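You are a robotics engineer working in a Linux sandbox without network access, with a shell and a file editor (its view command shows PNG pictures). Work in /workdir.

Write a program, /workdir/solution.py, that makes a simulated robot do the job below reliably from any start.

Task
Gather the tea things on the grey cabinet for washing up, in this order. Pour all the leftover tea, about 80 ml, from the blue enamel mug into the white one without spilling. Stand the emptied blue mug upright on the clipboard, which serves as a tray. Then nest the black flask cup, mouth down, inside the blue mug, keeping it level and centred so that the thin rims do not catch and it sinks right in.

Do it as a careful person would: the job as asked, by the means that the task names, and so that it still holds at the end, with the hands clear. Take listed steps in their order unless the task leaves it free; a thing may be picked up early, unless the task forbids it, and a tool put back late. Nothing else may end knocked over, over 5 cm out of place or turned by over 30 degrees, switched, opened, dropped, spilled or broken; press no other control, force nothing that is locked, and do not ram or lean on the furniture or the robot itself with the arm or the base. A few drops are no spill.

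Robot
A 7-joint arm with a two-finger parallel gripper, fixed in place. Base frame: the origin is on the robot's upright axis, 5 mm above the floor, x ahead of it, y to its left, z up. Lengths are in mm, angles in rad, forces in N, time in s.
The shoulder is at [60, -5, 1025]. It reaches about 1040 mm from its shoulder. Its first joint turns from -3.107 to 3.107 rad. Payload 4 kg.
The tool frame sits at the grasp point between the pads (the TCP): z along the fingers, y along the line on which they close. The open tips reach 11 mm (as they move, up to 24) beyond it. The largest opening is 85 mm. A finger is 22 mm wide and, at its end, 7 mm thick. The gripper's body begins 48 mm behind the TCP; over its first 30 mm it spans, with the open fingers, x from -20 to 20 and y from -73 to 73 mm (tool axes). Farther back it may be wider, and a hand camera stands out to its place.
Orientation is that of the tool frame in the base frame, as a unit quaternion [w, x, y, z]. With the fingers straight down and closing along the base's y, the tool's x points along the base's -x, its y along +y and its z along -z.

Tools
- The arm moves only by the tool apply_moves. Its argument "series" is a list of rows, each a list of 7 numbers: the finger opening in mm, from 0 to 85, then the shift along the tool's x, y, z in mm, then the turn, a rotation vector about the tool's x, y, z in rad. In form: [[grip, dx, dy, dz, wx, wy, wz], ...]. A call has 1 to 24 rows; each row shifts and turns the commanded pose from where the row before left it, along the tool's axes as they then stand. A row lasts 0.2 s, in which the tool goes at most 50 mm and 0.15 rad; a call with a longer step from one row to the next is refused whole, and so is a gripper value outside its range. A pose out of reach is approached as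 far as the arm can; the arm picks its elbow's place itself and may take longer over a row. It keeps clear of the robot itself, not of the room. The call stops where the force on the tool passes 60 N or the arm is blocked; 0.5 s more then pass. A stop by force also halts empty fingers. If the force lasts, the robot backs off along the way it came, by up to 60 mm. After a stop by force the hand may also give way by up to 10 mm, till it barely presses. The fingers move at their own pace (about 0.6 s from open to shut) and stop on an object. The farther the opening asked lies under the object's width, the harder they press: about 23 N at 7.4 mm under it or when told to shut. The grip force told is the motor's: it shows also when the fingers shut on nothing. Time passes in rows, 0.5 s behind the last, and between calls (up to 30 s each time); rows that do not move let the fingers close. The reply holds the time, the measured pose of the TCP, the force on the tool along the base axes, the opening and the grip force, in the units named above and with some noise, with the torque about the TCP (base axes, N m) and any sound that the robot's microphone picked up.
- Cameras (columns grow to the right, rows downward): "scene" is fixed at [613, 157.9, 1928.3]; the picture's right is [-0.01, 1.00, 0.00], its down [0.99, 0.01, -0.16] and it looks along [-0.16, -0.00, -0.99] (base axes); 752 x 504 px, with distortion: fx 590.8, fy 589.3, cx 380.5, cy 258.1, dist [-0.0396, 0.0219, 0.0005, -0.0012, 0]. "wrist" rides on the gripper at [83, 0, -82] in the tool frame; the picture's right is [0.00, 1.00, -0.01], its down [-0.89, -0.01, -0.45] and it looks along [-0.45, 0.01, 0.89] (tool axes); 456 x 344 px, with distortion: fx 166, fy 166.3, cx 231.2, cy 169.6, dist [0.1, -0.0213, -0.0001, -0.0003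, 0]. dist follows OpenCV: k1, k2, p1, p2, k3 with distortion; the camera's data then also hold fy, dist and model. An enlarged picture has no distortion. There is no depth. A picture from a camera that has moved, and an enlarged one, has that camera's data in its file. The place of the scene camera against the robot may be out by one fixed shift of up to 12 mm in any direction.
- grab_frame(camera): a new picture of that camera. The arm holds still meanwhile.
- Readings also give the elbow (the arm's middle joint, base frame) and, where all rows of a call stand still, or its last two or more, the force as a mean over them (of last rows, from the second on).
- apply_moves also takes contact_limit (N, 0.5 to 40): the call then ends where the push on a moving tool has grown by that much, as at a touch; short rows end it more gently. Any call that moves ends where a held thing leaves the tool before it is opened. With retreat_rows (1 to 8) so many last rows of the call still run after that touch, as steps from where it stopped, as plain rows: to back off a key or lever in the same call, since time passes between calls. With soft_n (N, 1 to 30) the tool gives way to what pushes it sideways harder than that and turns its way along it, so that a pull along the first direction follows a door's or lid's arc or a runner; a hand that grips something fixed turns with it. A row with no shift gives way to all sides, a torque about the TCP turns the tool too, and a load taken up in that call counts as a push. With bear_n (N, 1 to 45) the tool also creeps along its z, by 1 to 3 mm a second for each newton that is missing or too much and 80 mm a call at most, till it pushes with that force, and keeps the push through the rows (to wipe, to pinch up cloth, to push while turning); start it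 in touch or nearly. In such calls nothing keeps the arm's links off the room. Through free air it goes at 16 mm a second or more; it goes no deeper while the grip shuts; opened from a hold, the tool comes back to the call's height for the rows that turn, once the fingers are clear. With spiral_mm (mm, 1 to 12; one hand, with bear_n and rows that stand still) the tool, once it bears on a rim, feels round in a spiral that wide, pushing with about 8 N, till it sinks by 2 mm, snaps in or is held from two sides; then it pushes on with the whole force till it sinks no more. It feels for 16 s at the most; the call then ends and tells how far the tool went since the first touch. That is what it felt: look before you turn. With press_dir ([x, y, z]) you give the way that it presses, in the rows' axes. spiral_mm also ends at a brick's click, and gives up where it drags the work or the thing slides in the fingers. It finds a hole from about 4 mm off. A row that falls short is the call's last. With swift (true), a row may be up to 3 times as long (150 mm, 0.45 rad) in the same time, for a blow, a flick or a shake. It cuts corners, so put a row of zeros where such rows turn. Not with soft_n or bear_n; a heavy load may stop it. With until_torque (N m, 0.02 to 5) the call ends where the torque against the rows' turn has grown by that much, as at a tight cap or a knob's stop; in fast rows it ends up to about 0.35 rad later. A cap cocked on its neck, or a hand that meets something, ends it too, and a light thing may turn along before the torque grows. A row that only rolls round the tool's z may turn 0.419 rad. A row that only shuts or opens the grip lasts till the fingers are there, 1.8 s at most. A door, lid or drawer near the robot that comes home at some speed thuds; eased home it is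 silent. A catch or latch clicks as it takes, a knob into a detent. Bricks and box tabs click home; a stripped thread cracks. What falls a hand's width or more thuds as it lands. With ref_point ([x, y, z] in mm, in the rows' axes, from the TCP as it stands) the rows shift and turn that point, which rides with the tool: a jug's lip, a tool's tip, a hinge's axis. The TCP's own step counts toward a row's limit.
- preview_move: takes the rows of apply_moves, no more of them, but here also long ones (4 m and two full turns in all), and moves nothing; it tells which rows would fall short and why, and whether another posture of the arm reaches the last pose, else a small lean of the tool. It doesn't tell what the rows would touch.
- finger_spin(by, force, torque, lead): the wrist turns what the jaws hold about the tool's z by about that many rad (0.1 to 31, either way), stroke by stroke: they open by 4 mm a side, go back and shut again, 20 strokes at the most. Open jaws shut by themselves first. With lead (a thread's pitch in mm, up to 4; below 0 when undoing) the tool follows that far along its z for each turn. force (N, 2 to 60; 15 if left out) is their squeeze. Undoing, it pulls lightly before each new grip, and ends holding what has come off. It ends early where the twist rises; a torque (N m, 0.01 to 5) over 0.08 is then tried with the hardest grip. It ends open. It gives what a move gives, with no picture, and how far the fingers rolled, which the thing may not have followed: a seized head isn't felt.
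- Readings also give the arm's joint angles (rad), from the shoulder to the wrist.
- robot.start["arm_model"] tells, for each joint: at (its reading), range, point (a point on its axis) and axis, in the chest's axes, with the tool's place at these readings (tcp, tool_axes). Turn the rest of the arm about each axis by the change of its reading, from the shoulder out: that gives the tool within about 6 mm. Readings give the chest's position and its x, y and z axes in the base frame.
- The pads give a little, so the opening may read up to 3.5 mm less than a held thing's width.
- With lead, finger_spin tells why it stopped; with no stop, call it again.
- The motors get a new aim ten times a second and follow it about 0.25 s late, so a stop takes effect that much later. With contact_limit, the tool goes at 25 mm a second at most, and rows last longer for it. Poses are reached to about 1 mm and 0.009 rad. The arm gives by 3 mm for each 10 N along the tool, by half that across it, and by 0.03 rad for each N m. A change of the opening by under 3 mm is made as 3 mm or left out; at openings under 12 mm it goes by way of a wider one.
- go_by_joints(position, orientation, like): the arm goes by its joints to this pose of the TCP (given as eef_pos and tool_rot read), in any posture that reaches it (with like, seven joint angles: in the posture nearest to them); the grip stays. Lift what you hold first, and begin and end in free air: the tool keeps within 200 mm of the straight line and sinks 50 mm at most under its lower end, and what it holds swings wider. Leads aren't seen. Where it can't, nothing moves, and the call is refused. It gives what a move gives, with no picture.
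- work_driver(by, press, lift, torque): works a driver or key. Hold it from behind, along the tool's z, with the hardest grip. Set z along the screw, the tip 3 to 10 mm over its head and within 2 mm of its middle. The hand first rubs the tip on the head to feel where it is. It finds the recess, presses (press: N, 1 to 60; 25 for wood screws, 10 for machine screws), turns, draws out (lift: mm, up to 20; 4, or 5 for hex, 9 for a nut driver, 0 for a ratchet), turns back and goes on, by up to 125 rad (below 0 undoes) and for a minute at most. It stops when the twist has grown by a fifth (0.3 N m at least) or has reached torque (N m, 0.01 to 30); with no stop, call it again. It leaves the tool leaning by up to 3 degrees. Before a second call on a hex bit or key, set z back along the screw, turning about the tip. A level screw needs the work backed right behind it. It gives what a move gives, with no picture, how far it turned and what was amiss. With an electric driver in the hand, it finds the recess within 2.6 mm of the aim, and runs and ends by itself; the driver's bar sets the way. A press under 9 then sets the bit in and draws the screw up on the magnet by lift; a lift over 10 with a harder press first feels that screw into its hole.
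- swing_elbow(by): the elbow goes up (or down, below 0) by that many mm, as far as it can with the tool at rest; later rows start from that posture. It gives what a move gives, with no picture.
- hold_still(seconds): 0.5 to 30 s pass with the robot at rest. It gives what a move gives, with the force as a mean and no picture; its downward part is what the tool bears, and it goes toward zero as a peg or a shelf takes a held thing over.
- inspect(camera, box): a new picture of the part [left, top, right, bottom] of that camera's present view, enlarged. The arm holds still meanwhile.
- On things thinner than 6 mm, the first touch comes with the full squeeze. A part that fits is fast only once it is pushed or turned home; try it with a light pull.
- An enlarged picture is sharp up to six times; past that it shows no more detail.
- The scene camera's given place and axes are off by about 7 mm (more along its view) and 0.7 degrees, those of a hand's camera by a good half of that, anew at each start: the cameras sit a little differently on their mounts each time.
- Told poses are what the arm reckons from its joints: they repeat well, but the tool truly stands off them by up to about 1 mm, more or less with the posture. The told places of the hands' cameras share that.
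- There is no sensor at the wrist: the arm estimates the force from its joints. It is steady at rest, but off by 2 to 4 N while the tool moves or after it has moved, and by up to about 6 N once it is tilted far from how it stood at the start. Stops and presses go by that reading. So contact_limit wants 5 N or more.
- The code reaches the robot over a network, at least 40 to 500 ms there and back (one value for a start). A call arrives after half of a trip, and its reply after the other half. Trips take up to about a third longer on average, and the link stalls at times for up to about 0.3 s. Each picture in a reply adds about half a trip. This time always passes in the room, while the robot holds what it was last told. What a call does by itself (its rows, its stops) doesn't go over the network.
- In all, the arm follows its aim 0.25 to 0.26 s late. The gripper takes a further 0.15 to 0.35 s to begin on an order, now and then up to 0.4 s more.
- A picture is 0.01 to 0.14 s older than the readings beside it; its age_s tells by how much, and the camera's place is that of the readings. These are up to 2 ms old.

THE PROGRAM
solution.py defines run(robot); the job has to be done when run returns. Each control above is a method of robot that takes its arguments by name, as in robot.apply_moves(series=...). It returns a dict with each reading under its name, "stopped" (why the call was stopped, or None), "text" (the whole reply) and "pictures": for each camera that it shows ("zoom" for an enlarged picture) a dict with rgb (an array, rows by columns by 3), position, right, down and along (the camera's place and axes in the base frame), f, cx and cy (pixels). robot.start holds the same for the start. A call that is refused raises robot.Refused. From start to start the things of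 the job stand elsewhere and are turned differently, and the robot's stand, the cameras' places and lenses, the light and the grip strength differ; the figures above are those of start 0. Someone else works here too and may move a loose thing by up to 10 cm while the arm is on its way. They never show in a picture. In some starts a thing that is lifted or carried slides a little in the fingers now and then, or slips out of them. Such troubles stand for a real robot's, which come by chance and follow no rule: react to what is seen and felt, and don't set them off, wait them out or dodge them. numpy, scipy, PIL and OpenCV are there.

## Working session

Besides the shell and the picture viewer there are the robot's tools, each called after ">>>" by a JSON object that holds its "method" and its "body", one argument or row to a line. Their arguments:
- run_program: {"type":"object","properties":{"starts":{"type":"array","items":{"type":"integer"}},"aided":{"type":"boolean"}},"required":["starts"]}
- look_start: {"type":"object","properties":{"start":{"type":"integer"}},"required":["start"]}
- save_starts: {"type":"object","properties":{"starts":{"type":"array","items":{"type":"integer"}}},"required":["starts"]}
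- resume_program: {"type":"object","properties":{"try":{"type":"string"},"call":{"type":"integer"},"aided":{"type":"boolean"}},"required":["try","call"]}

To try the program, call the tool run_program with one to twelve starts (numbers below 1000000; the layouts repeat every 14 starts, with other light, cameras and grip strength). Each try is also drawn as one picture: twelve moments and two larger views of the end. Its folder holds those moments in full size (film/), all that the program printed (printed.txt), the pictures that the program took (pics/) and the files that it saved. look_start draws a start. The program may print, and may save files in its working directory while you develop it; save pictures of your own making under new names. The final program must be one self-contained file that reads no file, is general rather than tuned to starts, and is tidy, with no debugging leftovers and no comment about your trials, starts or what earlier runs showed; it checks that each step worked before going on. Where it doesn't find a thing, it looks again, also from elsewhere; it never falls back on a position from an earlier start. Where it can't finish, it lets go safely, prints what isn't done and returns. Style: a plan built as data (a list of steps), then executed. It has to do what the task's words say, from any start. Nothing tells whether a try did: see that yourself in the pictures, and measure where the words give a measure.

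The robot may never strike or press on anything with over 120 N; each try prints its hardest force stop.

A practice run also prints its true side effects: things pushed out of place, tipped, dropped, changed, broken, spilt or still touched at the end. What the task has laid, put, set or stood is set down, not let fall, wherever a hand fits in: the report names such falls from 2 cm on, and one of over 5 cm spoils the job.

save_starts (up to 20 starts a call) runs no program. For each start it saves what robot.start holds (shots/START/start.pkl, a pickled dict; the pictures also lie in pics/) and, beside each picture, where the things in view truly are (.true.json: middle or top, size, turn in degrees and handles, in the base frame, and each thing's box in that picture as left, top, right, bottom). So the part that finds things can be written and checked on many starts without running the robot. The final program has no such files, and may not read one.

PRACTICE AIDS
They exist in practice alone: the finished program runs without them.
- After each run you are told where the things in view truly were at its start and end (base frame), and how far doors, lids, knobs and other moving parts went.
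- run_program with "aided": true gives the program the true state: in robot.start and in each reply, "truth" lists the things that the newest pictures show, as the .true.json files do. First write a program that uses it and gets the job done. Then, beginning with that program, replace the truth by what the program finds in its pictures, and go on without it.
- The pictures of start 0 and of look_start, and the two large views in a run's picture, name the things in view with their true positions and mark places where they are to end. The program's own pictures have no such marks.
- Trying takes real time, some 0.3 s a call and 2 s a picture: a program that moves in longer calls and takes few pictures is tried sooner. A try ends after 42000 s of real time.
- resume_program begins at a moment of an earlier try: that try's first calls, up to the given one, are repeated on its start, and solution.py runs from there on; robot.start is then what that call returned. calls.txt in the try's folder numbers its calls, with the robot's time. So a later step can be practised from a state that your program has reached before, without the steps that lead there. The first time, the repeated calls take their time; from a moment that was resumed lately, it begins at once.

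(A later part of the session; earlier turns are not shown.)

View /workdir/tmp/a.png

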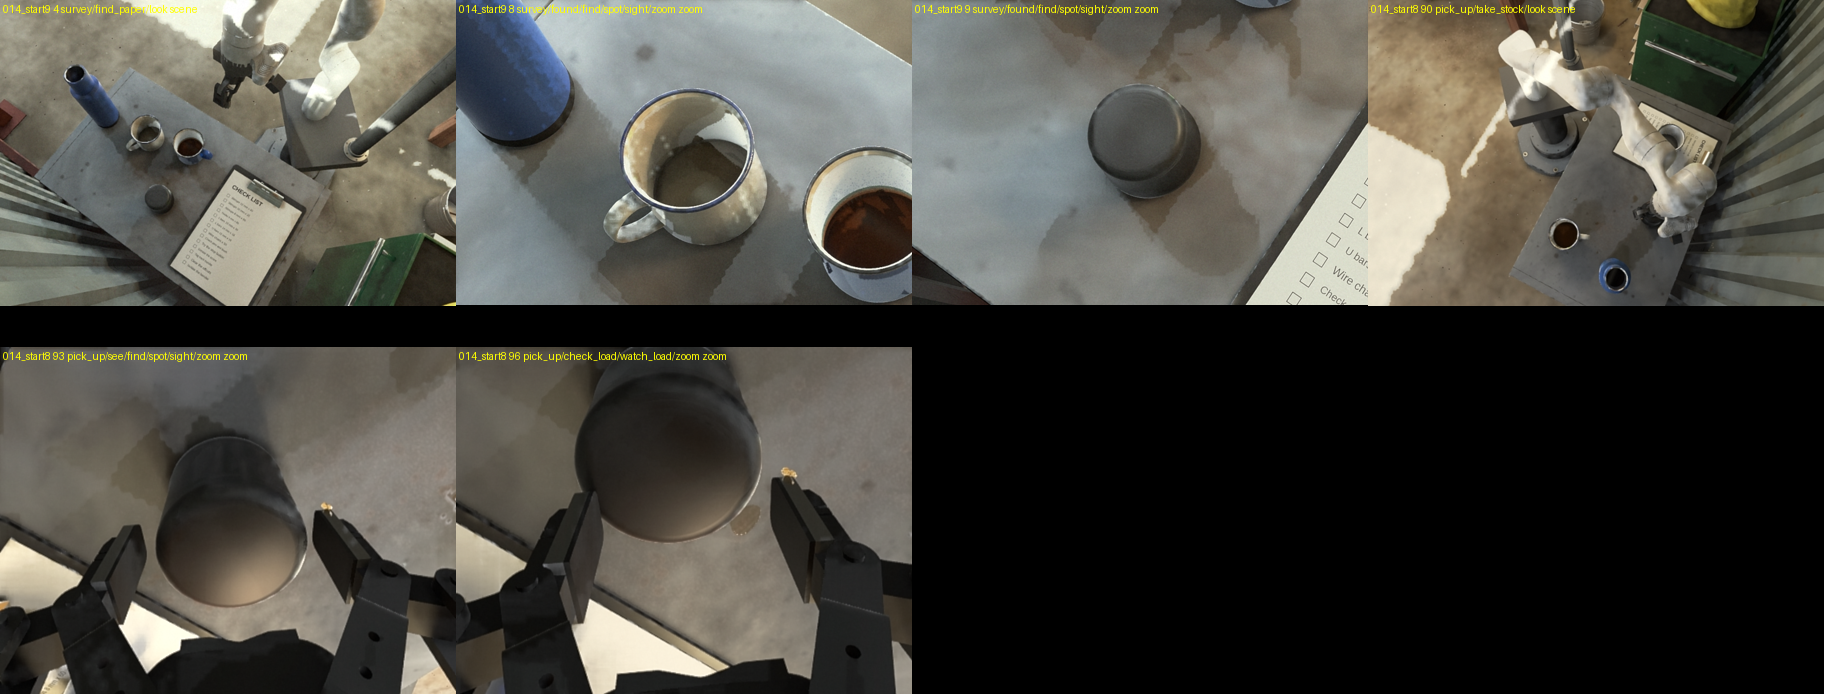

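```bash
cd /workdir; wc -l src/*.py; cat src/a_head.py src/b_vision.py
```

```text
  120 src/a_head.py
  291 src/b_vision.py
  298 src/c_arm.py
  111 src/d_pour.py
  208 src/e_scout.py
  261 src/f_job.py
 1289 total
"""Pour the tea into the white mug, stand the blue mug on the clipboard, nest the cup in it.

Lengths are in mm, angles in rad, poses are 4 x 4 matrices in the base frame. The frame of a
mug or of the cup lies in the middle of its upper end, with z up and x toward a mug's handle.
"""
from dataclasses import dataclass
from functools import cached_property
from itertools import cycle, product
from typing import Callable

import cv2
import numpy as np
from numpy.linalg import inv, norm
from scipy.optimize import least_squares
from scipy.spatial.transform import Rotation

DEG, TAU = np.pi / 180, 2 * np.pi
UP = np.array([0.0, 0.0, 1.0])
UNSEEN = -1e4  # the pixel of a point that a camera cannot show
SURE = 0.66  # the share of an outline that has to lie on edges

# Nominal shapes of the things.
RIM_RADIUS, MUG_RADIUS, MUG_HEIGHT, MUG_FLOOR = 42.0, 44.0, 80.0, 4.0
HANDLE = np.array([[50, -10], [56, -9], [62, -11], [67, -14], [71, -20], [74, -30],
                   [68, -46], [54, -58]], float)  # radius and height along the strap
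CUP_RADIUS, CUP_SHOULDER, CUP_FILLET, CUP_HEIGHT = 37.7, 25.1, 9.5, 66.5
FLASK_RADIUS, FLASK_HEIGHT = 38.0, 255.0
PAPER_SIZE, BOARD_THICKNESS = np.array([210.0, 290.0]), 4.5
CABINET_SIZE, CABINET_HEIGHT = np.array([444.0, 738.0]), 900.0


class Trouble(Exception):
    """A step has not worked."""


# ---------------------------------------------------------------- geometry

def unit(v):
    return v / np.maximum(norm(v, axis=-1, keepdims=True), 1e-9)


def wrap(angle):
    return (angle + np.pi) % TAU - np.pi


def heading(azimuth):
    return np.stack([np.cos(azimuth), np.sin(azimuth), np.zeros_like(azimuth)], -1)


def around(count):
    return np.arange(count) * TAU / count


def apart(a, b):
    """Level distance between points."""
    return norm((a - b)[..., :2], axis=-1)


def shift(offset):
    offset = np.asarray(offset, float)
    pose = np.tile(np.eye(4), offset.shape[:-1] + (1, 1))
    pose[..., :3, 3] = offset
    return pose


def turn(vector):
    vector = np.asarray(vector, float)
    pose = np.tile(np.eye(4), (vector.size // 3, 1, 1))
    pose[:, :3, :3] = Rotation.from_rotvec(vector.reshape(-1, 3)).as_matrix()
    return pose.reshape(vector.shape[:-1] + (4, 4))


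def yaw(angle):
    return turn(np.multiply.outer(angle, UP))


def pitch(angle):
    return turn(np.multiply.outer(angle, [0.0, 1.0, 0.0]))


def place(pose):
    return pose[..., :3, 3]


def rotation(pose):
    return Rotation.from_matrix(pose[..., :3, :3]).as_rotvec()


def bearing(pose):
    """Azimuth of the x axis, read off the y axis so that pitching does not change it."""
    return np.arctan2(-pose[..., 0, 1], pose[..., 1, 1])


def tilt(pose):
    return np.arccos(np.clip(pose[..., 2, 2], -1, 1))


def carried(pose, points):
    """Points given in the frame of a pose (or of many), in the base frame."""
    return points @ np.swapaxes(pose[..., :3, :3], -1, -2) + place(pose)[..., None, :]


def grid(centre, reach, step):
    """A level square of points; x grows along its rows."""
    ticks = np.arange(-round(reach / step), round(reach / step) + 1) * float(step)
    x, y = np.meshgrid(ticks, ticks)
    return centre + np.stack([x, y, 0 * x], -1)


@dataclass
class Rectangle:
    pose: np.ndarray
    size: np.ndarray

    def depth(self, points):
        """How far inside the nearest edge the points lie."""
        local = (points - place(self.pose)) @ self.pose[:3, :2]
        return np.min(self.size / 2 - np.abs(local), -1)


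# ---------------------------------------------------------------- pictures

class View:
    """A picture with its camera.

    `error` is the shift and turn of the camera on its mount. `blinds` are point sets whose hulls
    stand in the way; the picture holds NaN there.
    """

    def __init__(self, picture, error, blinds=()):
        self.rgb = picture["rgb"].astype(np.float32)
        self.size = np.array(self.rgb.shape[1::-1])
        self.told = shift(picture["position"])
        self.told[:3, :3] = np.column_stack([picture[k] for k in ("right", "down", "along")])
        self.focal = np.array([picture["f"], picture.get("fy", picture["f"])])
        self.centre = np.array([picture["cx"], picture["cy"]])
        self.distortion = picture.get("dist", np.zeros(5))
        self.correct(error)
        for points in blinds:
            pixels = self.project(np.linspace(points, points[:, None], 12))
            pixels = pixels[pixels[..., 0] > UNSEEN].astype(np.int32)
            if len(pixels):
                cv2.fillConvexPoly(self.rgb, cv2.convexHull(pixels), (np.nan,) * 3)
        self.tone = np.log(cv2.GaussianBlur(self.rgb, (5, 5), 0.8) + 25)
        self.light = self.tone.mean(-1)
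        self.blue = self.tone[..., 2] - self.tone[..., 0]

    def correct(self, error):
        self.pose = self.told @ shift(error[:3]) @ turn(error[3:])
        self.eye = place(self.pose)

    def project(self, points):
        x, y, z = np.moveaxis((points - self.eye) @ self.pose[:3, :3], -1, 0)
        x, y = x / np.maximum(z, 1), y / np.maximum(z, 1)
        k1, k2, p1, p2, k3 = self.distortion
        r2 = x * x + y * y
        gain = 1 + r2 * (k1 + r2 * (k2 + r2 * k3))
        bent = np.stack([x * gain + 2 * p1 * x * y + p2 * (r2 + 2 * x * x),
                         y * gain + 2 * p2 * x * y + p1 * (r2 + 2 * y * y)], -1)
        return np.where(((z > 1) & (r2 < 4))[..., None], bent * self.focal + self.centre, UNSEEN)

    def sees(self, points):
        pixels = self.project(points)
        return np.all((pixels >= 1) & (pixels <= self.size - 2), -1)

    def scale(self, points):
        """Pixels per mm at these points."""
        return self.focal[0] / np.median(norm(points - self.eye, axis=-1))

    def at(self, image, points, outside=np.nan):
        return sample(image, self.project(points), outside)


def sample(image, pixels, outside=np.nan):
    count = pixels.size // 2
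    table = np.resize(pixels.astype(np.float32), (count // 1024 + 1, 1024, 2))
    values = cv2.remap(image, table, None, cv2.INTER_LINEAR, borderValue=(outside,) * 4)
    return values.reshape(-1, *image.shape[2:])[:count].reshape(pixels.shape[:-1] + image.shape[2:])


def slopes(image):
    return [np.nan_to_num(cv2.Sobel(image, cv2.CV_32F, *order, scale=1 / 8))
            for order in ((1, 0), (0, 1))]


def edge_field(tone, faint):
    """Edge normals as doubled angles; their length is near 1 wherever an edge is clear."""
    gx, gy = slopes(tone)
    xx, yy, xy = (gx * gx).mean(-1), (gy * gy).mean(-1), (gx * gy).mean(-1)
    return np.dstack([xx - yy, 2 * xy]) / (xx + yy + faint ** 2)[..., None]


def rise_field(light, faint):
    """Edge normals toward the lighter side; their length is near 1 wherever an edge is clear."""
    rise = np.dstack(slopes(light))
    return rise / np.sqrt((rise ** 2).sum(-1, keepdims=True) + faint ** 2)


# ---------------------------------------------------------------- round things in pictures

def ring_outline(eye, height, radius, bead, count):
    """Points and outward normals where rays from the eye graze a ring with a round section."""
    radial = heading(around(count))
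    core = radial * radius + UP * height
    normals = unit(np.cross(np.cross(UP, radial), eye[..., None, :] - core))
    return core + bead * normals, normals


def rim_outline(eye, count):
    """A mug's rim in its frame: the edge from dark to white, then the outer edge and the throat."""
    edge, normals = ring_outline(eye, -1.5, RIM_RADIUS + 1, -1, count)
    rings = [(edge, -normals), ring_outline(eye, -1.5, RIM_RADIUS + 1, 1.6, count // 2),
             ring_outline(eye, -4.3, RIM_RADIUS - 2.5, 0, count // 2)]
    return [np.concatenate(parts, -2) for parts in zip(*rings)]


def cup_top_outline(eye, count):
    """The outline of the cup's closed end, in the cup's frame."""
    return ring_outline(eye, -CUP_FILLET, CUP_SHOULDER, CUP_FILLET, count)


def cup_outline(eye, count):
    """The silhouette of the cup standing mouth down, in the cup's frame."""
    top, top_normals = cup_top_outline(eye, count)
    foot, foot_normals = ring_outline(eye, -CUP_HEIGHT, CUP_RADIUS, 0, count)
    taper = (CUP_RADIUS - CUP_SHOULDER - CUP_FILLET) / (CUP_HEIGHT - CUP_FILLET)
    toward = np.arctan2(eye[..., 1:2], eye[..., :1])
    grazing = (CUP_RADIUS - taper * (eye[..., 2] + CUP_HEIGHT)) / (apart(eye, 0) + 1e-6)
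    half = np.arccos(np.clip(grazing, -1, 1))[..., None]
    near = (np.abs(wrap(around(count) - toward)) < half)[..., None]
    heights = np.tile(np.linspace(4, CUP_HEIGHT - CUP_FILLET - 4, count // 8), 2)[:, None]
    side_normals = heading(toward + half * np.repeat([-1, 1], count // 8))
    sides = side_normals * (CUP_RADIUS - taper * heights) + UP * (heights - CUP_HEIGHT)
    return (np.concatenate([np.where(near, foot, top), sides], -2),
            np.concatenate([np.where(near, foot_normals, top_normals), side_normals], -2))


def drawn(view, outline, pose, count):
    """An outline at a pose (or at many): pixels, normals, and which of these point to the light."""
    eye = np.einsum("...i,...ij->...j", view.eye - place(pose), pose[..., :3, :3])
    points, normals = outline(eye, count)
    along = unit(np.cross(eye[..., None, :] - points, normals))
    pixels = view.project(carried(pose, points))
    tangents = unit(view.project(carried(pose, points + 0.2 * along)) - pixels)
    signed = np.arange(pixels.shape[-2]) < (count if outline is rim_outline else 0)
    return pixels, tangents[..., ::-1] * [-1, 1], signed[:, None]


def match(view, outline, poses, step):
    """How well the outline meets edges at each of many poses that lie `step` apart."""
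    pixels, normals, signed = drawn(view, outline, poses, 32)
    scale = view.scale(place(poses))
    signed = signed & (scale > 1)  # from afar the edges of a rim run together
    field = np.dstack([rise_field(view.light, 0.08), edge_field(view.tone, 0.012)])
    found = sample(cv2.GaussianBlur(field, (0, 0), max(0.3, 0.35 * step * scale)), pixels, 0)
    nx, ny = np.moveaxis(normals, -1, 0)
    doubled = np.stack([nx * nx - ny * ny, 2 * nx * ny], -1)
    return np.where(signed, 2 * found[..., :2] * normals, found[..., 2:] * doubled).mean((-1, -2))


def likely_places(view, outline, places, step, count):
    """The few of many places at which an upright thing's outline meets edges best."""
    score = np.concatenate([match(view, outline, shift(part), step)
                            for part in np.array_split(places, len(places) // 10000 + 1)])
    best = []
    for _ in range(count):
        best.append(places[score.argmax()])
        score[apart(places, best[-1]) < 45] = -1
    return best


def edges_near(view, pixels, normals, span, signed):
    """The clearest edge near each pixel along its normal, and how clear it is (0 to 1)."""
    steps = np.arange(-np.ceil(span) - 1, np.ceil(span) + 1.1, 0.5)
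    colours = sample(view.rgb, pixels[:, None] + steps[:, None] * normals[:, None])
    colours = cv2.GaussianBlur(colours, (9, 1), 1.5)
    slope = np.gradient(colours, 0.5, axis=1)
    slope = np.nan_to_num(np.where(signed, slope.mean(-1), np.abs(slope).mean(-1)))
    before, here, after = slope[:, :-2], slope[:, 1:-1], slope[:, 2:]
    faint = (colours.mean(-1)[:, 1:-1] + 25) * np.where(signed, 0.07, 0.022)
    peaks = here > np.maximum(np.maximum(before, after), 0)
    clear = np.where(peaks, here / (np.abs(here) + faint), 0)
    offsets = steps[1:-1] + (after - before) / np.maximum(2 * here - before - after, 1e-3) / 4
    best = np.arange(len(pixels)), np.argmax(clear * (2 - (steps[1:-1] / steps[-1]) ** 2), 1)
    return pixels + (offsets * peaks)[best][:, None] * normals, clear[best]


def fit(view, outline, pose, spread):
    """The pose nearby at which the outline lies on edges, and the share of it in view that does.

    `spread` tells how far the given pose may be off, along and about its own axes.
    """
    def moved(change):
        return pose @ shift((change * spread)[:3]) @ turn((change * spread)[3:])

    def misses(change):
        return ((drawn(view, outline, moved(change), 96)[0] - edges) * normals).sum(-1)

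    def costs(change):
        miss = 4 * misses(change) / span
        return np.r_[clear * np.sign(miss) * np.sqrt(np.log1p(miss ** 2)), change]

    change = np.zeros(6)
    for span in np.maximum(np.array([2.5, 2, 1.5, 1, 0.8]) * view.scale(place(pose)), 1.5):
        pixels, normals, signed = drawn(view, outline, moved(change), 96)
        edges, clear = edges_near(view, pixels, normals, span, signed)
        change = least_squares(costs, change, max_nfev=12).x
    met = (np.abs(misses(change)) < 0.55 * span) & (clear > 0.35)
    shown = np.isfinite(sample(view.light, pixels))
    return moved(change), met.mean() / max(shown.mean(), 0.6)


def measure(view, outline, pose, reach, rise, tilts=(0, 0)):
    """Fit a thing that may be off a pose by `reach` sideways, `rise` in height and `tilts`."""
    step = max(1.0, reach / 14)
    storey = step * norm(view.eye - place(pose)) / 50  # changes the outline by a step
    heights = np.arange(-int(rise / storey), int(rise / storey) + 1) * storey
    poses = pose @ shift([grid(h * UP, reach, step).reshape(-1, 3) for h in heights])
    score = match(view, outline, poses, step)
    starts = poses[np.arange(len(poses)), score.argmax(1)][np.argsort(-score.max(1))]
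    if step > 1:
        return measure(view, outline, starts[0], min(14, 3 * step), rise, tilts)
    spread = np.array([3, 3, min(rise, storey), *tilts, 0])
    return max((fit(view, outline, start, spread) for start in starts[:3]), key=lambda f: f[1])


def find_handle(view, image, pose):
    """The azimuth at which a strap beside a mug stands out most in an image, and by how much."""
    azimuths = around(180)
    radial = heading(azimuths)[:, None]
    strap = place(pose) + radial * HANDLE[1:5, :1] + UP * HANDLE[1:5, 1:]
    across = [view.at(image, strap + k * np.cross(UP, radial)) for k in (-13, -3, 0, 3, 13)]
    ridge = np.nan_to_num(np.mean(across[1:4], 0) - np.fmax(across[0], across[4])).mean(-1)
    return azimuths[ridge.argmax()], ridge.max()


def which_mug(view, pose):
    """The name of a mug by its handle's colour, or None, and the azimuth of the handle."""
    for name, image in (("blue mug", view.blue), ("white mug", view.light)):
        azimuth, contrast = find_handle(view, image, pose)
        if contrast > 0.2:
            return name, azimuth
    return None, 0.0


def which_cup(view, pose):
    """The cup's name, or None if its outline has met the blue flask or a mug, and an azimuth."""
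    blue = view.at(view.blue, carried(pose, grid(-10 * UP, 36, 4).reshape(-1, 3))) > 0.25
    rim = shift((MUG_HEIGHT - CUP_HEIGHT) * UP) @ pose
    is_cup = blue.mean() < 0.12 and measure(view, rim_outline, rim, 25, 5)[1] < SURE
    return "cup" if is_cup else None, 0.0


# ---------------------------------------------------------------- other things in pictures

def tea_share(view, mug):
    """How much of the floor toward a tilted mug's lip has the deep orange of tea."""
    floor = grid(np.array([18, 0, MUG_FLOOR - MUG_HEIGHT]), 14, 2).reshape(-1, 3)
    blue = view.at(view.blue, carried(mug, floor))
    return np.sum(blue < -0.8) / max(np.isfinite(blue).sum(), 1)


def flask_score(views, places):
    """How much wide pictures speak for the tall blue flask standing at each of the places."""
    score = np.zeros(len(places))
    for view in views:
        blue = np.clip((view.blue - np.nanmedian(view.blue) - 0.4) / 0.1, -1, 1)
        toward = unit((view.eye - places) * [1, 1, 0])
        aside = np.cross(UP, toward)
        for angle in (-55 * DEG, 0, 55 * DEG):
            outward = np.cos(angle) * toward + np.sin(angle) * aside
            score -= np.nan_to_num(1 + view.at(blue, places + (FLASK_RADIUS + 6) * outward))
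            for height in range(20, 200, 25):
                score += np.nan_to_num(view.at(blue, places + FLASK_RADIUS * outward + height * UP))
    return score


def find_rectangle(views, centre, reach, sizes, bright, holding=()):
    """The level rectangle whose sides best meet edges, and the share of them that does."""
    step = 3
    places = grid(centre, reach, step)
    field = sum(rise_field(tone.mean(-1), 0.12) if bright else edge_field(tone, 0.02)
                for tone in (view.at(view.tone, places) for view in views))
    field /= np.maximum(norm(field, axis=-1, keepdims=True), 1)
    middle, ticks = len(places) // 2, places[0, :, 0] - centre[0]
    best, best_score = None, -np.inf
    for degrees in np.arange(0, 180, 1.0):
        matrix = cv2.getRotationMatrix2D((middle, middle), degrees, 1)
        turned = cv2.warpAffine(field, matrix, field.shape[:2])
        frame = shift(centre) @ yaw(degrees * DEG)
        if bright:
            across, along = np.moveaxis(turned @ frame[:2, :2].astype(np.float32), -1, 0)
        else:
            across = turned @ heading(2 * degrees * DEG)[:2].astype(np.float32)
            across, along = np.maximum(across, 0) ** 3, np.maximum(-across, 0) ** 3
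        for size in sizes:
            w, h = np.round(size / step / 2).astype(int)
            a, b = cv2.blur(across, (1, 2 * h + 1)), cv2.blur(along, (2 * w + 1, 1))
            far = np.roll(a, -w, 1) + np.roll(b, -h, 0)
            score = (np.roll(a, w, 1) + np.roll(b, h, 0) + (-far if bright else far)) / 4
            allowed = np.abs(ticks)[:, None] < reach - size / 2
            for point in holding:
                allowed &= np.abs(ticks[:, None] - (point - centre) @ frame[:3, :2]) < size / 2 - 25
            score *= np.outer(allowed[:, 1], allowed[:, 0])
            if score.max() > best_score:
                row, column = np.unravel_index(score.argmax(), score.shape)
                best = Rectangle(frame @ shift([ticks[column], ticks[row], 0]), size)
                best_score = score.max()
    return best, best_score
```

```bash
cd /workdir; cat src/c_arm.py src/d_pour.py
```

```text
# ---------------------------------------------------------------- the arm

DOWN = np.diag([1.0, -1.0, -1.0, 1.0])  # fingers down, hand camera toward +x
OPEN, AJAR, SHUT = 85.0, 36.0, 0.0

# Joint ranges for planning: elbow up, short of the stops, the mast and the singular postures.
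JOINT_LOW = np.array([-1.9, -0.1, 0.15, -2.9, 0.1, -3.0])
JOINT_HIGH = np.array([1.5, 1.5, 2.5, 2.9, 2.03, 3.0])
JOINT_EASE = np.array([0.2, 0.3, 0.2, 0.3, 0.1, 0.25])
CLEARANCE = 25.0  # a gap that counts as ample

# Shapes of a way, simplest first: its lift over the higher end, its bend aside, its extra turn.
DETOURS = [(lift, bend, twirl) for twirl in (0, 0.8, -0.8) for lift in (None, 0, 40, 85, 140)
           for bend in (0, 70, -70, 150, -150, 240, -240)]


def hand_balls(opening):
    """Balls (x, y, z, radius) in the tool frame round the fingers, hand, cameras and wrist."""
    half = opening / 2
    finger = [[0, half + 4, 8, 13], [0, half + 8, -15, 15], [0, half + 18, -38, 18],
              [0, half / 3 + 42, -68, 22], [55, 24, -165, 32]]
    middle = [[0, 0, -90, 42], [0, 0, -140, 44], [0, 0, -195, 48], [0, 0, -250, 50],
              [0, 0, -310, 65], [88, 0, -94, 26], [58, 0, -105, 20]]
    return np.vstack([finger, np.multiply(finger, [1, -1, 1, 1]), middle])


def hand_hulls(opening):
    """Point sets in the tool frame whose hulls cover the hand as its own camera sees it."""
    half, tip = opening / 2, np.interp(opening, [0, 40, 69, 85], [25, 23, 17, 12])
    pad = [(half, tip), (half + 9, tip), (half + 12, tip - 45), (half, tip - 45)]
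    link = [(half + 3, tip - 42), (half + 30, tip - 46), (half / 3 + 72, -85), (10, -85)]
    palm = [(0, -75), (40, -75), (0, -95), (40, -95)]
    return [np.array([[x, side * y, z] for y, z in part for x in (-thick, 0, thick)])
            for part, thick in ((pad, 12), (link, 14), (palm, 30)) for side in (-1, 1)]


def between(start, end, swing=None):
    """Poses along the straight way, turning about the upright by `swing`."""
    if swing is None:
        swing = wrap(bearing(end) - bearing(start))
    rest = rotation(inv(yaw(swing) @ start) @ end)
    way = place(end) - place(start)
    count = int(max(norm(way) / 15, (abs(swing) + norm(rest)) / 0.07)) + 1
    part = np.arange(1, count + 1) / count
    poses = yaw(part * swing) @ start @ turn(part[:, None] * rest)
    poses[:, :3, 3] = place(start) + part[:, None] * way
    return poses


class Arm:
    """Moves and pictures in the base frame, and a model of the arm's posture."""

    def __init__(self, robot):
        self.robot, self.grip = robot, OPEN
        self.note(robot.start)
        model = robot.start["arm_model"]
        points = np.array(model["point"] + [model["tcp"]])
        self.links = norm(np.diff(points[[1, 3, 5, 7]], axis=0), axis=1)
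        self.shoulder = np.add(robot.start["chest position"], [*points[0, :2], points[1, 2]])
        self.errors = {"scene": np.zeros(6), "wrist": np.zeros(6)}
        self.lenses = {name: View(robot.start["pictures"][name], self.errors[name])
                       for name in self.errors}
        self.mount = inv(self.pose) @ self.lenses["wrist"].told

    def note(self, reply):
        self.pose = shift(reply["eef_pos"])
        self.pose[:3, :3] = Rotation.from_quat(np.roll(reply["tool_rot"], -1)).as_matrix()
        self.width, self.angles = reply["width"], reply["joint angles"]
        self.elbow, self.stopped = reply["elbow"], reply["stopped"]

    def posture(self, poses):
        """Joints 1, 2 and 4 to 7 with joint 3 at zero, and the places of elbow and wrist."""
        upper, fore, hand = self.links
        wrist = place(poses) - hand * poses[..., :3, 2]
        x, y, z = np.moveaxis(wrist - self.shoulder, -1, 0)
        stretch = (x * x + y * y + z * z - upper ** 2 - fore ** 2) / (2 * upper * fore)
        q1, q4 = np.arctan2(y, x), np.arccos(np.clip(stretch, -1, 1))
        q2 = (np.arctan2(np.hypot(x, y), z)
              - np.arctan2(fore * np.sin(q4), upper + fore * np.cos(q4)))
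        rest = pitch(-q2 - q4) @ yaw(-q1) @ poses
        q5 = -np.arctan2(rest[..., 1, 2], rest[..., 0, 2])
        q7 = np.arctan2(rest[..., 2, 1], rest[..., 2, 0])
        elbow = self.shoulder + upper * (yaw(q1) @ pitch(q2))[..., :3, 2]
        return np.stack([q1, q2, q4, q5, tilt(rest), q7], -1), elbow, wrist

    def follow(self, poses, speed=200.0, rate=0.7, touch=None):
        """Go through the poses; with `touch` (N), stop at a contact and tell if there was one."""
        keys = np.concatenate([self.pose[None], np.reshape(poses, (-1, 4, 4))])
        steps = inv(keys[:-1]) @ keys[1:]
        turns = rotation(steps)
        times = np.cumsum(np.r_[0, 1e-6 + np.maximum(norm(place(steps), axis=1) / speed,
                                                     norm(turns, axis=1) / rate)])
        ticks = np.linspace(0, times[-1], int(times[-1] / 0.2) + 2)
        along = np.interp(ticks, times, np.arange(len(keys)))
        index = np.minimum(along.astype(int), len(steps) - 1)
        part = (along - index)[:, None]
        aims = keys[index] @ shift(part * place(steps)[index]) @ turn(part * turns[index])
        moves = inv(aims[:-1]) @ aims[1:]
        rows = np.column_stack([np.full(len(moves), self.grip), place(moves), rotation(moves)])
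        options = {"contact_limit": touch} if touch else {}
        for series in np.array_split(rows, -(-len(rows) // 24)):
            self.note(self.robot.apply_moves(series=series.tolist(), **options))
            if self.stopped:
                if touch and "force" in self.stopped:
                    return True
                raise Trouble(f"the arm {self.stopped}")
        miss = inv(self.pose) @ keys[-1]
        if norm(place(miss)) > 10 or norm(rotation(miss)) > 0.06:
            raise Trouble("the arm fell short of its aim")
        return False

    def rise(self, height, **pace):
        return self.follow(shift(UP * height) @ self.pose, **pace)

    def fingers(self, opening):
        self.grip = opening
        self.note(self.robot.apply_moves(series=[[opening, 0, 0, 0, 0, 0, 0]]))

    def wait(self, seconds):
        self.note(self.robot.hold_still(seconds=seconds))

    def feel_in(self):
        """Bear down lightly and feel round for an opening."""
        self.note(self.robot.apply_moves(series=[[self.grip, 0, 0, 0, 0, 0, 0]] * 2, bear_n=5,
                                         spiral_mm=4, press_dir=(-self.pose[2, :3]).tolist()))

    def take_posture(self, pose):
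        """Go to a pose in free air in the posture that the model assumes."""
        self.note(self.robot.go_by_joints(
            position=place(pose).tolist(),
            orientation=np.roll(Rotation.from_matrix(pose[:3, :3]).as_quat(), 1).tolist(),
            like=np.insert(self.posture(pose)[0], 2, 0).tolist()))

    def lift_elbow(self):
        """Undo the sinking of the elbow that comes with turning the tool."""
        sunk = self.posture(self.pose)[1][2] - self.elbow[2]
        if sunk > 15:
            self.note(self.robot.swing_elbow(by=float(sunk)))

    def blinds(self, camera, load):
        """The hulls of the hand and its load, which hide a part of the hand camera's view."""
        hulls = hand_hulls(self.width) + ([carried(load.pose, load.points)] if load else [])
        return [carried(self.pose, points) for points in hulls] if camera == "wrist" else []

    def look(self, camera, load=None):
        picture = self.robot.grab_frame(camera=camera)["pictures"][camera]
        return View(picture, self.errors[camera], self.blinds(camera, load))

    def zoom(self, camera, point, radius, load=None):
        """An enlarged picture of the ball round a point, or None if that is out of view."""
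        lens = self.lenses[camera]
        if camera == "wrist":
            lens.told = self.pose @ self.mount
        lens.correct(self.errors[camera])
        if not lens.sees(point):
            return None
        across = np.linalg.svd((point - lens.eye)[None])[2][1:]
        pixels = lens.project(point + radius * heading(around(12))[:, :2] @ across)
        pixels = pixels[pixels[:, 0] > UNSEEN]
        half = lens.size / 2 * np.clip(np.max(np.ptp(pixels, axis=0) / lens.size), 1 / 6, 0.95)
        middle = np.clip((pixels.min(0) + pixels.max(0)) / 2, half, lens.size - half)
        box = np.round(np.r_[middle - half, middle + half]).astype(int).tolist()
        picture = self.robot.inspect(camera=camera, box=box)["pictures"]["zoom"]
        return View(picture, self.errors[camera], self.blinds(camera, load))


# ---------------------------------------------------------------- finding ways

def mug_points(handle):
    """Points on a mug whose handle points to that azimuth."""
    heights = np.linspace(0, -MUG_HEIGHT, 9)
    radii = np.where(heights < 0, RIM_RADIUS + 1, MUG_RADIUS)
    wall = radii[:, None, None] * heading(around(16)) + heights[:, None, None] * UP
    return np.vstack([wall.reshape(-1, 3), HANDLE[:, :1] * heading(handle) + HANDLE[:, 1:] * UP])


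def cup_points():
    ring = CUP_RADIUS * heading(around(16))
    return np.vstack([ring, ring - UP * CUP_HEIGHT])


@dataclass
class Load:
    """A held thing: its pose in the tool frame, with x toward the hand camera."""
    name: str
    pose: np.ndarray
    handle: float = 0.0  # the azimuth of a mug's handle in that pose

    @cached_property
    def points(self):
        return cup_points() if self.name == "cup" else mug_points(self.handle)

    def tool(self, poses):
        """The tool poses that bring the thing to these poses."""
        return poses @ inv(self.pose)


class Workspace:
    """Where the things stand, and ways between them."""

    def __init__(self, arm):
        self.arm = arm
        self.things = {}  # poses by name
        self.top = CABINET_HEIGHT
        self.cabinet = self.paper = self.load = None

    def posts(self, without):
        """The standing things as upright cylinders: middle of the upper end, radius."""
        for name, pose in self.things.items():
            if name in without:
                continue
            if name.endswith("mug"):
                yield place(pose), MUG_RADIUS
                yield place(pose @ shift([59, 0, -8])), 16.0
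            else:
                yield place(pose), CUP_RADIUS if name == "cup" else FLASK_RADIUS + 12

    def ease(self, poses, opening, load=None, near=()):
        """Per pose: 1 with ample room for joints, hand and load, 0 with none, less if amiss.

        The load and the fingers are meant to come close to the things named in `near`.
        """
        angles, elbow, wrist = self.arm.posture(poses)
        joints = np.min(np.minimum(angles - JOINT_LOW, JOINT_HIGH - angles) / JOINT_EASE, -1)
        balls = hand_balls(opening)
        if load:
            points = carried(load.pose, load.points)
            balls = np.vstack([balls, np.column_stack([points, np.zeros(len(points))])])
        forearm = np.stack([wrist + part * (elbow - wrist) for part in (0.25, 0.5, 0.75)], -2)
        centres = np.concatenate([carried(poses, balls[:, :3]), forearm], -2)
        radii, behind = np.r_[balls[:, 3], [52] * 3], np.r_[balls[:, 3] > 19, [True] * 3]
        across = self.cabinet.pose[:3, 0]
        across = across * np.sign(across @ place(self.cabinet.pose))
        gaps = self.cabinet.size[0] / 2 + 45 - (centres - place(self.cabinet.pose)) @ across
        held = [load.name] if load else []
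        for without, counted in ((held, behind), (held + list(near), ~behind)):
            for top, radius in self.posts(without):
                out, over = apart(centres, top) - radius, centres[..., 2] - top[2]
                gap = np.where((out > 0) & (over > 0), np.hypot(out, over), np.maximum(out, over))
                gaps = np.where(counted, np.minimum(gaps, gap), gaps)
        return np.minimum(1, np.minimum(joints, np.min(gaps - radii, -1) / CLEARANCE))

    def way(self, start, end, opening, load=None):
        """The best of the straight, raised and bent ways between tool poses, and its ease."""
        frame = load.pose if load else DOWN
        first, last = start @ frame, end @ frame
        at_start, at_end = self.ease(np.stack([start, end]), opening, load)
        leeway = max(0, 0.3 - at_start)  # to get out of a tight spot
        short = wrap(bearing(last) - bearing(first))
        aside = np.cross(UP, unit((place(last) - place(first)) * [1, 1, 0]))
        best, best_ease = None, -np.inf
        for (lift, bend, twirl), swing in product(DETOURS, (short, short - np.copysign(TAU, short))):
            a, b = first.copy(), last.copy()
            if lift is not None:
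                a[2, 3] = b[2, 3] = max(a[2, 3], b[2, 3]) + lift
            middle = between(a, b, swing)
            bow = np.sin(np.pi * np.arange(1, len(middle) + 1) / len(middle))
            middle = shift(bend * bow[:, None] * aside) @ middle
            middle[:, :3, :3] = (yaw(twirl * bow) @ middle)[:, :3, :3]
            poses = np.concatenate([between(first, a), middle, between(b, last)])
            poses = poses @ inv(frame)
            if np.abs(np.diff(self.arm.posture(poses)[0], axis=0)).max() > 1:
                continue
            fading = np.clip(1.4 - np.arange(len(poses)) / 5, 0, 1)
            ease = np.min(self.ease(poses, opening, load) + leeway * fading)
            if ease > max(0, min(at_start + leeway, at_end) - 0.15):
                return poses, at_end
            if ease > best_ease + 0.1:
                best, best_ease = poses, ease
        return best, best_ease

    def choose(self, options, near=(), costs=0.0):
        """Of runs of tool poses, the one that is best to reach and do: its index, the way to it."""
        arm = self.arm
        opening = arm.width if self.load else arm.grip
        ease = self.ease(options, opening, self.load, near).min(-1)
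        travel = np.abs(arm.posture(options[:, 0])[0] - arm.posture(arm.pose)[0]).sum(-1)
        price = costs + 0.03 * travel
        best, best_worth = None, -np.inf
        for index in np.argsort(price - ease)[:12]:
            if ease[index] <= 0 or ease[index] - price[index] < best_worth + 0.1:
                continue
            poses, way_ease = self.way(arm.pose, options[index, 0], opening, self.load)
            worth = min(way_ease, ease[index]) - price[index]
            if way_ease > 0 and worth > best_worth:
                best, best_worth = (index, poses), worth
        if best is None:
            raise Trouble("there is no clear way within reach")
        return best

    def go(self, options, near=(), costs=0.0, **pace):
        """Go to the beginning of the best run and return its index."""
        index, poses = self.choose(options, near, costs)
        self.arm.follow(poses, **pace)
        self.arm.lift_elbow()
        return index


# ---------------------------------------------------------------- grips and the pour

CARRY_HEIGHT = 28.0  # of a carried mug's foot over the cabinet
HOVER = 60.0  # of the tool over a thing that it looks at
PAD_CORNER = shift([-11, 0, 16])  # the pads' lowest point when they hold the cup
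CUP_BITE = 26.0  # the pads reach past the cup's rounded shoulder
PINCH_ROLL = 4.5 * DEG  # by which a mug hangs askew when the pads pinch its flared rim
TILTS = np.arange(0, 116, 5) * DEG
BRINK = 9  # index of the last tilt at which no tea runs yet

# The cup's poses against the rim: beside the mug, over it, and twisting to and fro into it.
BESIDE, OVER = shift([[-80, 0, CUP_HEIGHT + 18], [0, 0, CUP_HEIGHT + 18]])
TWIST_IN = (shift(np.outer(CUP_HEIGHT + np.r_[8, np.linspace(1, -9, 9), -12], UP))
            @ yaw(np.r_[0, np.resize([0.28, -0.28], 9), 0]))


def hover_poses(point, leans, distance=HOVER):
    """Tool poses all round a point that aim at it, each as a run of one pose."""
    return np.concatenate([shift(point) @ yaw(around(24)) @ pitch(-lean * DEG) @ DOWN
                           @ shift(-distance * UP) for lean in leans])[:, None]


def cup_grip(lean):
    """The tool in the cup's frame; the pads cover only its upper part, so that it can go deep."""
    behind = np.interp(lean, [0, 20 * DEG], [11, 7])
    return shift([-behind, 0, -CUP_BITE]) @ pitch(-lean) @ DOWN @ inv(PAD_CORNER)


def wall_grip(side, lean):
    """The tool in the frame of a mug that is to pour toward x.

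    The pads pinch the wall a quarter turn from the lip. The hand leans back, so that it stays
    high when the mug is tipped past level.
    """
    return shift([0, side * (RIM_RADIUS - 5), -11]) @ pitch(-lean) @ DOWN


def pour_poses(space, load, azimuths):
    """For each azimuth, the held mug's poses at TILTS, its lip as low over the other as fits."""
    back = np.interp(TILTS / DEG, [0, 20, 45, 60, 115], [75, 52, 19, 15, 12])
    lips = shift(np.outer(back, [-1, 0, 0])) @ pitch(TILTS) @ shift([-RIM_RADIUS, 0, 0])
    poses = (shift(place(space.things["white mug"])) @ yaw(azimuths))[:, None] @ lips
    points = carried(poses, load.points)
    margin = np.interp(TILTS / DEG, [30, 60], [12, 7])[:, None]
    floor = space.top + CARRY_HEIGHT
    for top, radius in space.posts(without=(load.name, "flask")):
        out = np.maximum(apart(points, top) - radius - margin / 2, 0)
        floor = np.maximum(floor, top[2] + margin - 2.5 * out)
    return shift(np.max(floor - points[..., 2], -1)[..., None] * UP) @ poses


def pour_costs(space, poses):
    """Low pours that begin near the mug's place and over the cabinet cost least."""
    begin = place(poses[:, 0])
    height = poses[..., 2, 3] - poses[..., 2, 3].min(0)
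    return (height[:, BRINK + 3:].max(-1) / 50 + height[:, 0] / 400
            + apart(begin, place(space.things["blue mug"])) / 2000
            + np.clip(30 - space.cabinet.depth(begin), 0, 60) / 300)


def choose_mug_grip(space):
    """The tool poses toward the blue mug for the grip that allows the best pour."""
    mug, azimuths, trials = space.things["blue mug"], around(36), []
    for side, lean in product((-1, 1), np.array([40, 30, 20]) * DEG):
        grip = wall_grip(side, lean)
        for handle in side * np.arange(-75, -226, -15) * DEG:
            load = Load("blue mug", inv(grip) @ turn([side * PINCH_ROLL, 0, 0]), handle)
            reach = shift(np.outer([60, 30, 0], UP)) @ mug @ yaw(-handle) @ grip
            lifted = shift(UP * CARRY_HEIGHT) @ reach[-1]
            pick = min(space.ease(reach, AJAR, near=["blue mug"]).min(),
                       space.ease(lifted, AJAR, load) + 0.5)
            if pick <= 0:
                continue
            poses = pour_poses(space, load, azimuths)
            ease = np.minimum(pick, space.ease(load.tool(poses[:, ::2]), 10, load,
                                               ["white mug"]).min(-1))
            price = (pour_costs(space, poses) + 0.6 * (40 * DEG - lean)
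                     + 0.04 * np.abs(wrap(azimuths - bearing(mug) + handle)))
            trials += [(ease[i], price[i], reach, lifted, load, load.tool(poses[i, 0]))
                       for i in np.flatnonzero(ease > 0)]
    best, best_worth = None, -np.inf
    for ease, price, reach, lifted, load, begin in sorted(trials, key=lambda t: t[1] - t[0])[:40]:
        if ease - price < best_worth + 0.05:
            break
        way, way_ease = space.way(lifted, begin, 10, load)
        if way_ease > 0:
            worth = min(ease, way_ease + 0.5) - price - (way[:, 2, 3].max() - begin[2, 3]) / 400
            if worth > best_worth:
                best, best_worth = (reach, load), worth
    if best is None:
        raise Trouble("no grip on the blue mug allows a pour")
    return best


def nest_poses(space):
    """From all sides, the cup's poses on its way into the blue mug."""
    return (shift(place(space.things["blue mug"])) @ yaw(around(24)))[:, None] @ [BESIDE, OVER, *TWIST_IN[-3:]]


def choose_cup_grip(space):
    """The tool poses toward the cup for the most upright grip that reaches into the mug too."""
    leans = np.array([0, 8, 14, 20, 30]) * DEG
    grips = np.stack([cup_grip(lean) for lean in leans])
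    slid = nest_poses(space)[:, 1] @ pitch(6 * DEG)  # as the hand would make up for a slide
    costs = leans - [space.ease(slid @ grip, OPEN, near=KINDS).max() for grip in grips]
    tools = np.concatenate(space.things["cup"] @ yaw(around(24)) @ grips[:, None])
    reaches = shift(np.outer([58, 30, 0], UP)) @ tools[:, None]
    index, _ = space.choose(reaches, ["cup"], np.repeat(costs, 24))
    return reaches[index], Load("cup", inv(grips[index // 24]))
```

```bash
cd /workdir; cat src/e_scout.py
```

```text
# ---------------------------------------------------------------- keeping track of the things

@dataclass
class Kind:
    outline: Callable
    identify: Callable
    height: float
    opening: float  # of the fingers on their way to and from it
    widths: tuple  # that the fingers may read while they hold it
    choose_grip: Callable


MUG = Kind(rim_outline, which_mug, MUG_HEIGHT, AJAR, (3.5, 18), choose_mug_grip)
KINDS = {"blue mug": MUG, "white mug": MUG,
         "cup": Kind(cup_outline, which_cup, CUP_HEIGHT, OPEN, (55, 78), choose_cup_grip)}
CAMERAS = ("wrist", "scene")
NEARBY = 125.0  # how far someone may have moved a thing
ROUGH = 40.0  # how far off a place may be while the cameras are not aligned


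class Scout:
    """Finds the things with both cameras and keeps the workspace up to date."""

    def __init__(self, space):
        self.arm, self.space = space.arm, space
        self.doubt = ROUGH  # how far a thing may seem to be from where it is noted
        self.hovered = []  # bearings of the hand in its close looks

    def sight(self, name, camera, guess):
        """An enlarged picture of a standing thing near a guess and its pose by that, or None."""
        kind = KINDS[name]
        guess = np.r_[guess[:2], self.space.top + kind.height]
        view = self.arm.zoom(camera, guess - 15 * UP, 66 + self.doubt, self.space.load)
        if view is None:
            return None
        rise = self.doubt if kind is MUG else 6  # the cup's outline tells little of its height
        pose, share = measure(view, kind.outline, shift(guess), self.doubt, rise)
        return (view, pose) if share > SURE else None

    def spot(self, name, camera, guess):
        """Like `sight`, but makes sure that it is this thing and notes its pose."""
        sighting = self.sight(name, camera, guess)
        if sighting is None:
            return None
        view, pose = sighting
        known = self.space.things.get(name, np.eye(4))
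        moved, handle = apart(place(pose), place(known)), bearing(known)
        if moved > 5:
            seen, azimuth = KINDS[name].identify(view, pose)
            if seen == name:
                handle = azimuth
            elif moved > self.doubt:
                return None
        if camera == "wrist" or moved > self.doubt:
            self.space.things[name] = pose @ yaw(handle)
        return sighting

    def vacant(self, name, height, step):
        """Places over the cabinet, whose ends are uncertain, where only this thing may stand."""
        space = self.space
        region = Rectangle(space.paper.pose, np.array([1200, 1200]))
        if space.cabinet:
            region = Rectangle(space.cabinet.pose, space.cabinet.size + [0, 400])
        places = grid(np.r_[place(region.pose)[:2], space.top + height], 600, step)
        places = places[(region.depth(places) > 0) & (np.abs(apart(places, 0) - 650) < 400)]
        for top, _ in space.posts([name, space.load and space.load.name]):
            places = places[apart(places, top) > 50]
        return places

    def find(self, name, cameras=CAMERAS, anywhere=True):
        """Look for a thing from here: at its last place, then near that or anywhere."""
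        space, kind = self.space, KINDS[name]

        def guesses():
            if name in space.things:
                yield from ((camera, place(space.things[name])) for camera in cameras)
            places = self.vacant(name, kind.height, 3)
            if not anywhere:
                places = places[apart(places, place(space.things[name])) < NEARBY]
            for camera in cameras:
                view = self.arm.look(camera, space.load)
                for guess in likely_places(view, kind.outline, places, 3, 4 if anywhere else 1):
                    yield camera, guess

        return next(filter(None, (self.spot(name, *guess) for guess in guesses())), None)

    def see(self, name):
        """Measure a thing with the hand camera."""
        sighting = self.find(name, ["wrist"])
        if sighting is None:
            self.find(name, ["scene"])
            raise Trouble(f"the hand camera does not see the {name} standing")
        return sighting

    def visit(self, name, lean=15, distance=HOVER):
        """Measure a thing from above, with the hand turned unlike in its last looks."""
        options = hover_poses(place(self.space.things[name]), (0, 15, 25, 35), distance)
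        turned = np.abs(wrap(bearing(options) - self.hovered[-3:])).min(-1, initial=1.2)
        self.space.go(options, costs=np.abs(np.pi - tilt(options[:, 0]) - lean * DEG) - turned / 3)
        self.hovered.append(bearing(self.arm.pose))
        return self.see(name)

    def find_paper(self, centre, reach, cameras=CAMERAS):
        """Note where the clipboard's sheet lies."""
        views = [self.arm.look(camera, self.space.load) for camera in cameras]
        centre = np.r_[centre[:2], self.space.top + BOARD_THICKNESS]
        sizes = np.outer(np.linspace(0.88, 1.12, 13), PAPER_SIZE)
        paper, share = find_rectangle(views, centre, reach, sizes, bright=True)
        if share < 0.38:
            raise Trouble("the clipboard is not in view")
        self.space.paper = paper

    def note_flask(self, views, trust=0.0):
        """Note the flask's place; its last one stays unless another scores higher by `trust`."""
        things, feet = self.space.things, self.vacant("flask", 0, 4)
        least = 2.5
        if trust and "flask" in things:
            feet = feet[apart(feet, place(things["flask"])) < NEARBY]
            least = trust + flask_score(views, feet[apart(feet, place(things["flask"])) < 25]).max(initial=0)
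        score = flask_score(views, feet)
        if score.max() > least:
            things["flask"] = shift(feet[score.argmax()] + FLASK_HEIGHT * UP)

    def take_stock(self, but=None):
        """Note what has been moved, as far as it shows from here."""
        for name in KINDS:
            if name != but:
                self.find(name, CAMERAS[::-1], anywhere=False)
        if not self.space.load:
            self.note_flask([self.arm.look(camera) for camera in CAMERAS], trust=10)

    def survey(self):
        """Find everything roughly with the scene camera."""
        space, view = self.space, self.arm.look("scene")
        centre = view.eye + view.pose[:3, 2] * (space.top - view.eye[2]) / view.pose[2, 2]

        def found(name):
            if not self.find(name, ["scene"]):
                raise Trouble(f"the {name} is not in view")
            return place(space.things[name])

        space.things, space.cabinet = {}, None
        self.find_paper(centre, 660, ["scene"])
        mugs = [found("blue mug"), found("white mug")]
        space.top = np.mean(mugs, 0)[2] - MUG_HEIGHT
        sizes = np.outer(np.linspace(0.96, 1.04, 7), CABINET_SIZE)
        space.cabinet, _ = find_rectangle([view], np.r_[centre[:2], space.top], 750, sizes,
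                                          bright=False, holding=[place(space.paper.pose), *mugs])
        self.note_flask([view])
        found("cup")

    def calibrate_hand_camera(self):
        """Find how the hand camera sits: the blue mug must stand in one place from all sides."""
        views, poses = zip(*(self.visit("blue mug", lean, distance)
                             for lean, distance in ((0, 100), (35, 60), (0, 60), (25, 170))))
        told = np.stack([view.told for view in views])
        seen = inv(np.stack([view.pose for view in views])) @ np.stack(poses)

        def misses(error):
            places = place(told @ shift(error[:3]) @ turn(error[3:]) @ seen)
            return (places - places.mean(0)).ravel()

        spread = np.repeat([4, 0.007], 3)
        error = least_squares(lambda e: np.r_[misses(e) / 0.4, e / spread], np.zeros(6)).x
        if np.abs(misses(error)).max() > 1.5:
            raise Trouble("the views of the blue mug do not agree")
        self.arm.errors["wrist"] = error

    def align_scene_camera(self):
        """Shift the scene camera, and all that it has found, to agree with the hand camera."""
        arm, space = self.arm, self.space
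        for name in ("blue mug", "white mug"):
            near = self.find(name, ["wrist"])
            far = near and self.sight(name, "scene", place(near[1]))
            if far:
                break
        else:
            raise Trouble("no mug is in view of both cameras")
        offset = place(near[1]) - place(far[1])
        arm.errors["scene"][:3] += offset @ far[0].told[:3, :3]
        for other in space.things.keys() - {"blue mug", name}:
            space.things[other] = shift(offset) @ space.things[other]
        space.cabinet.pose = shift(offset) @ space.cabinet.pose
        space.top = place(near[1])[2] - MUG_HEIGHT
        self.doubt = 14.0

    def look_round(self):
        """Measure the white mug and the flask, between which the hand has to pour."""
        views = [self.arm.look(camera) for camera in CAMERAS]
        self.note_flask(views)
        self.visit("white mug", distance=110)
        self.note_flask(views + [self.arm.look("wrist")])

    def watch_load(self):
        """Measure how the load sits in the hand; returns the picture, or None if it is unclear."""
        arm, load = self.arm, self.space.load
        depth = 28 if load.name == "cup" else 0
        view = arm.zoom("wrist", place(arm.pose @ load.pose @ shift(-depth * UP)), 62)
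        tool = view.told @ inv(arm.mount)
        pose, share = max((measure(view, KINDS[load.name].outline, tool @ load.pose @ pitch(slide),
                                   10, 10, (0.005, 0.1)) for slide in (0, -8 * DEG, 8 * DEG)),
                          key=lambda found: found[1])
        if share <= SURE:
            return None
        load.pose = inv(tool) @ pose
        return view
```

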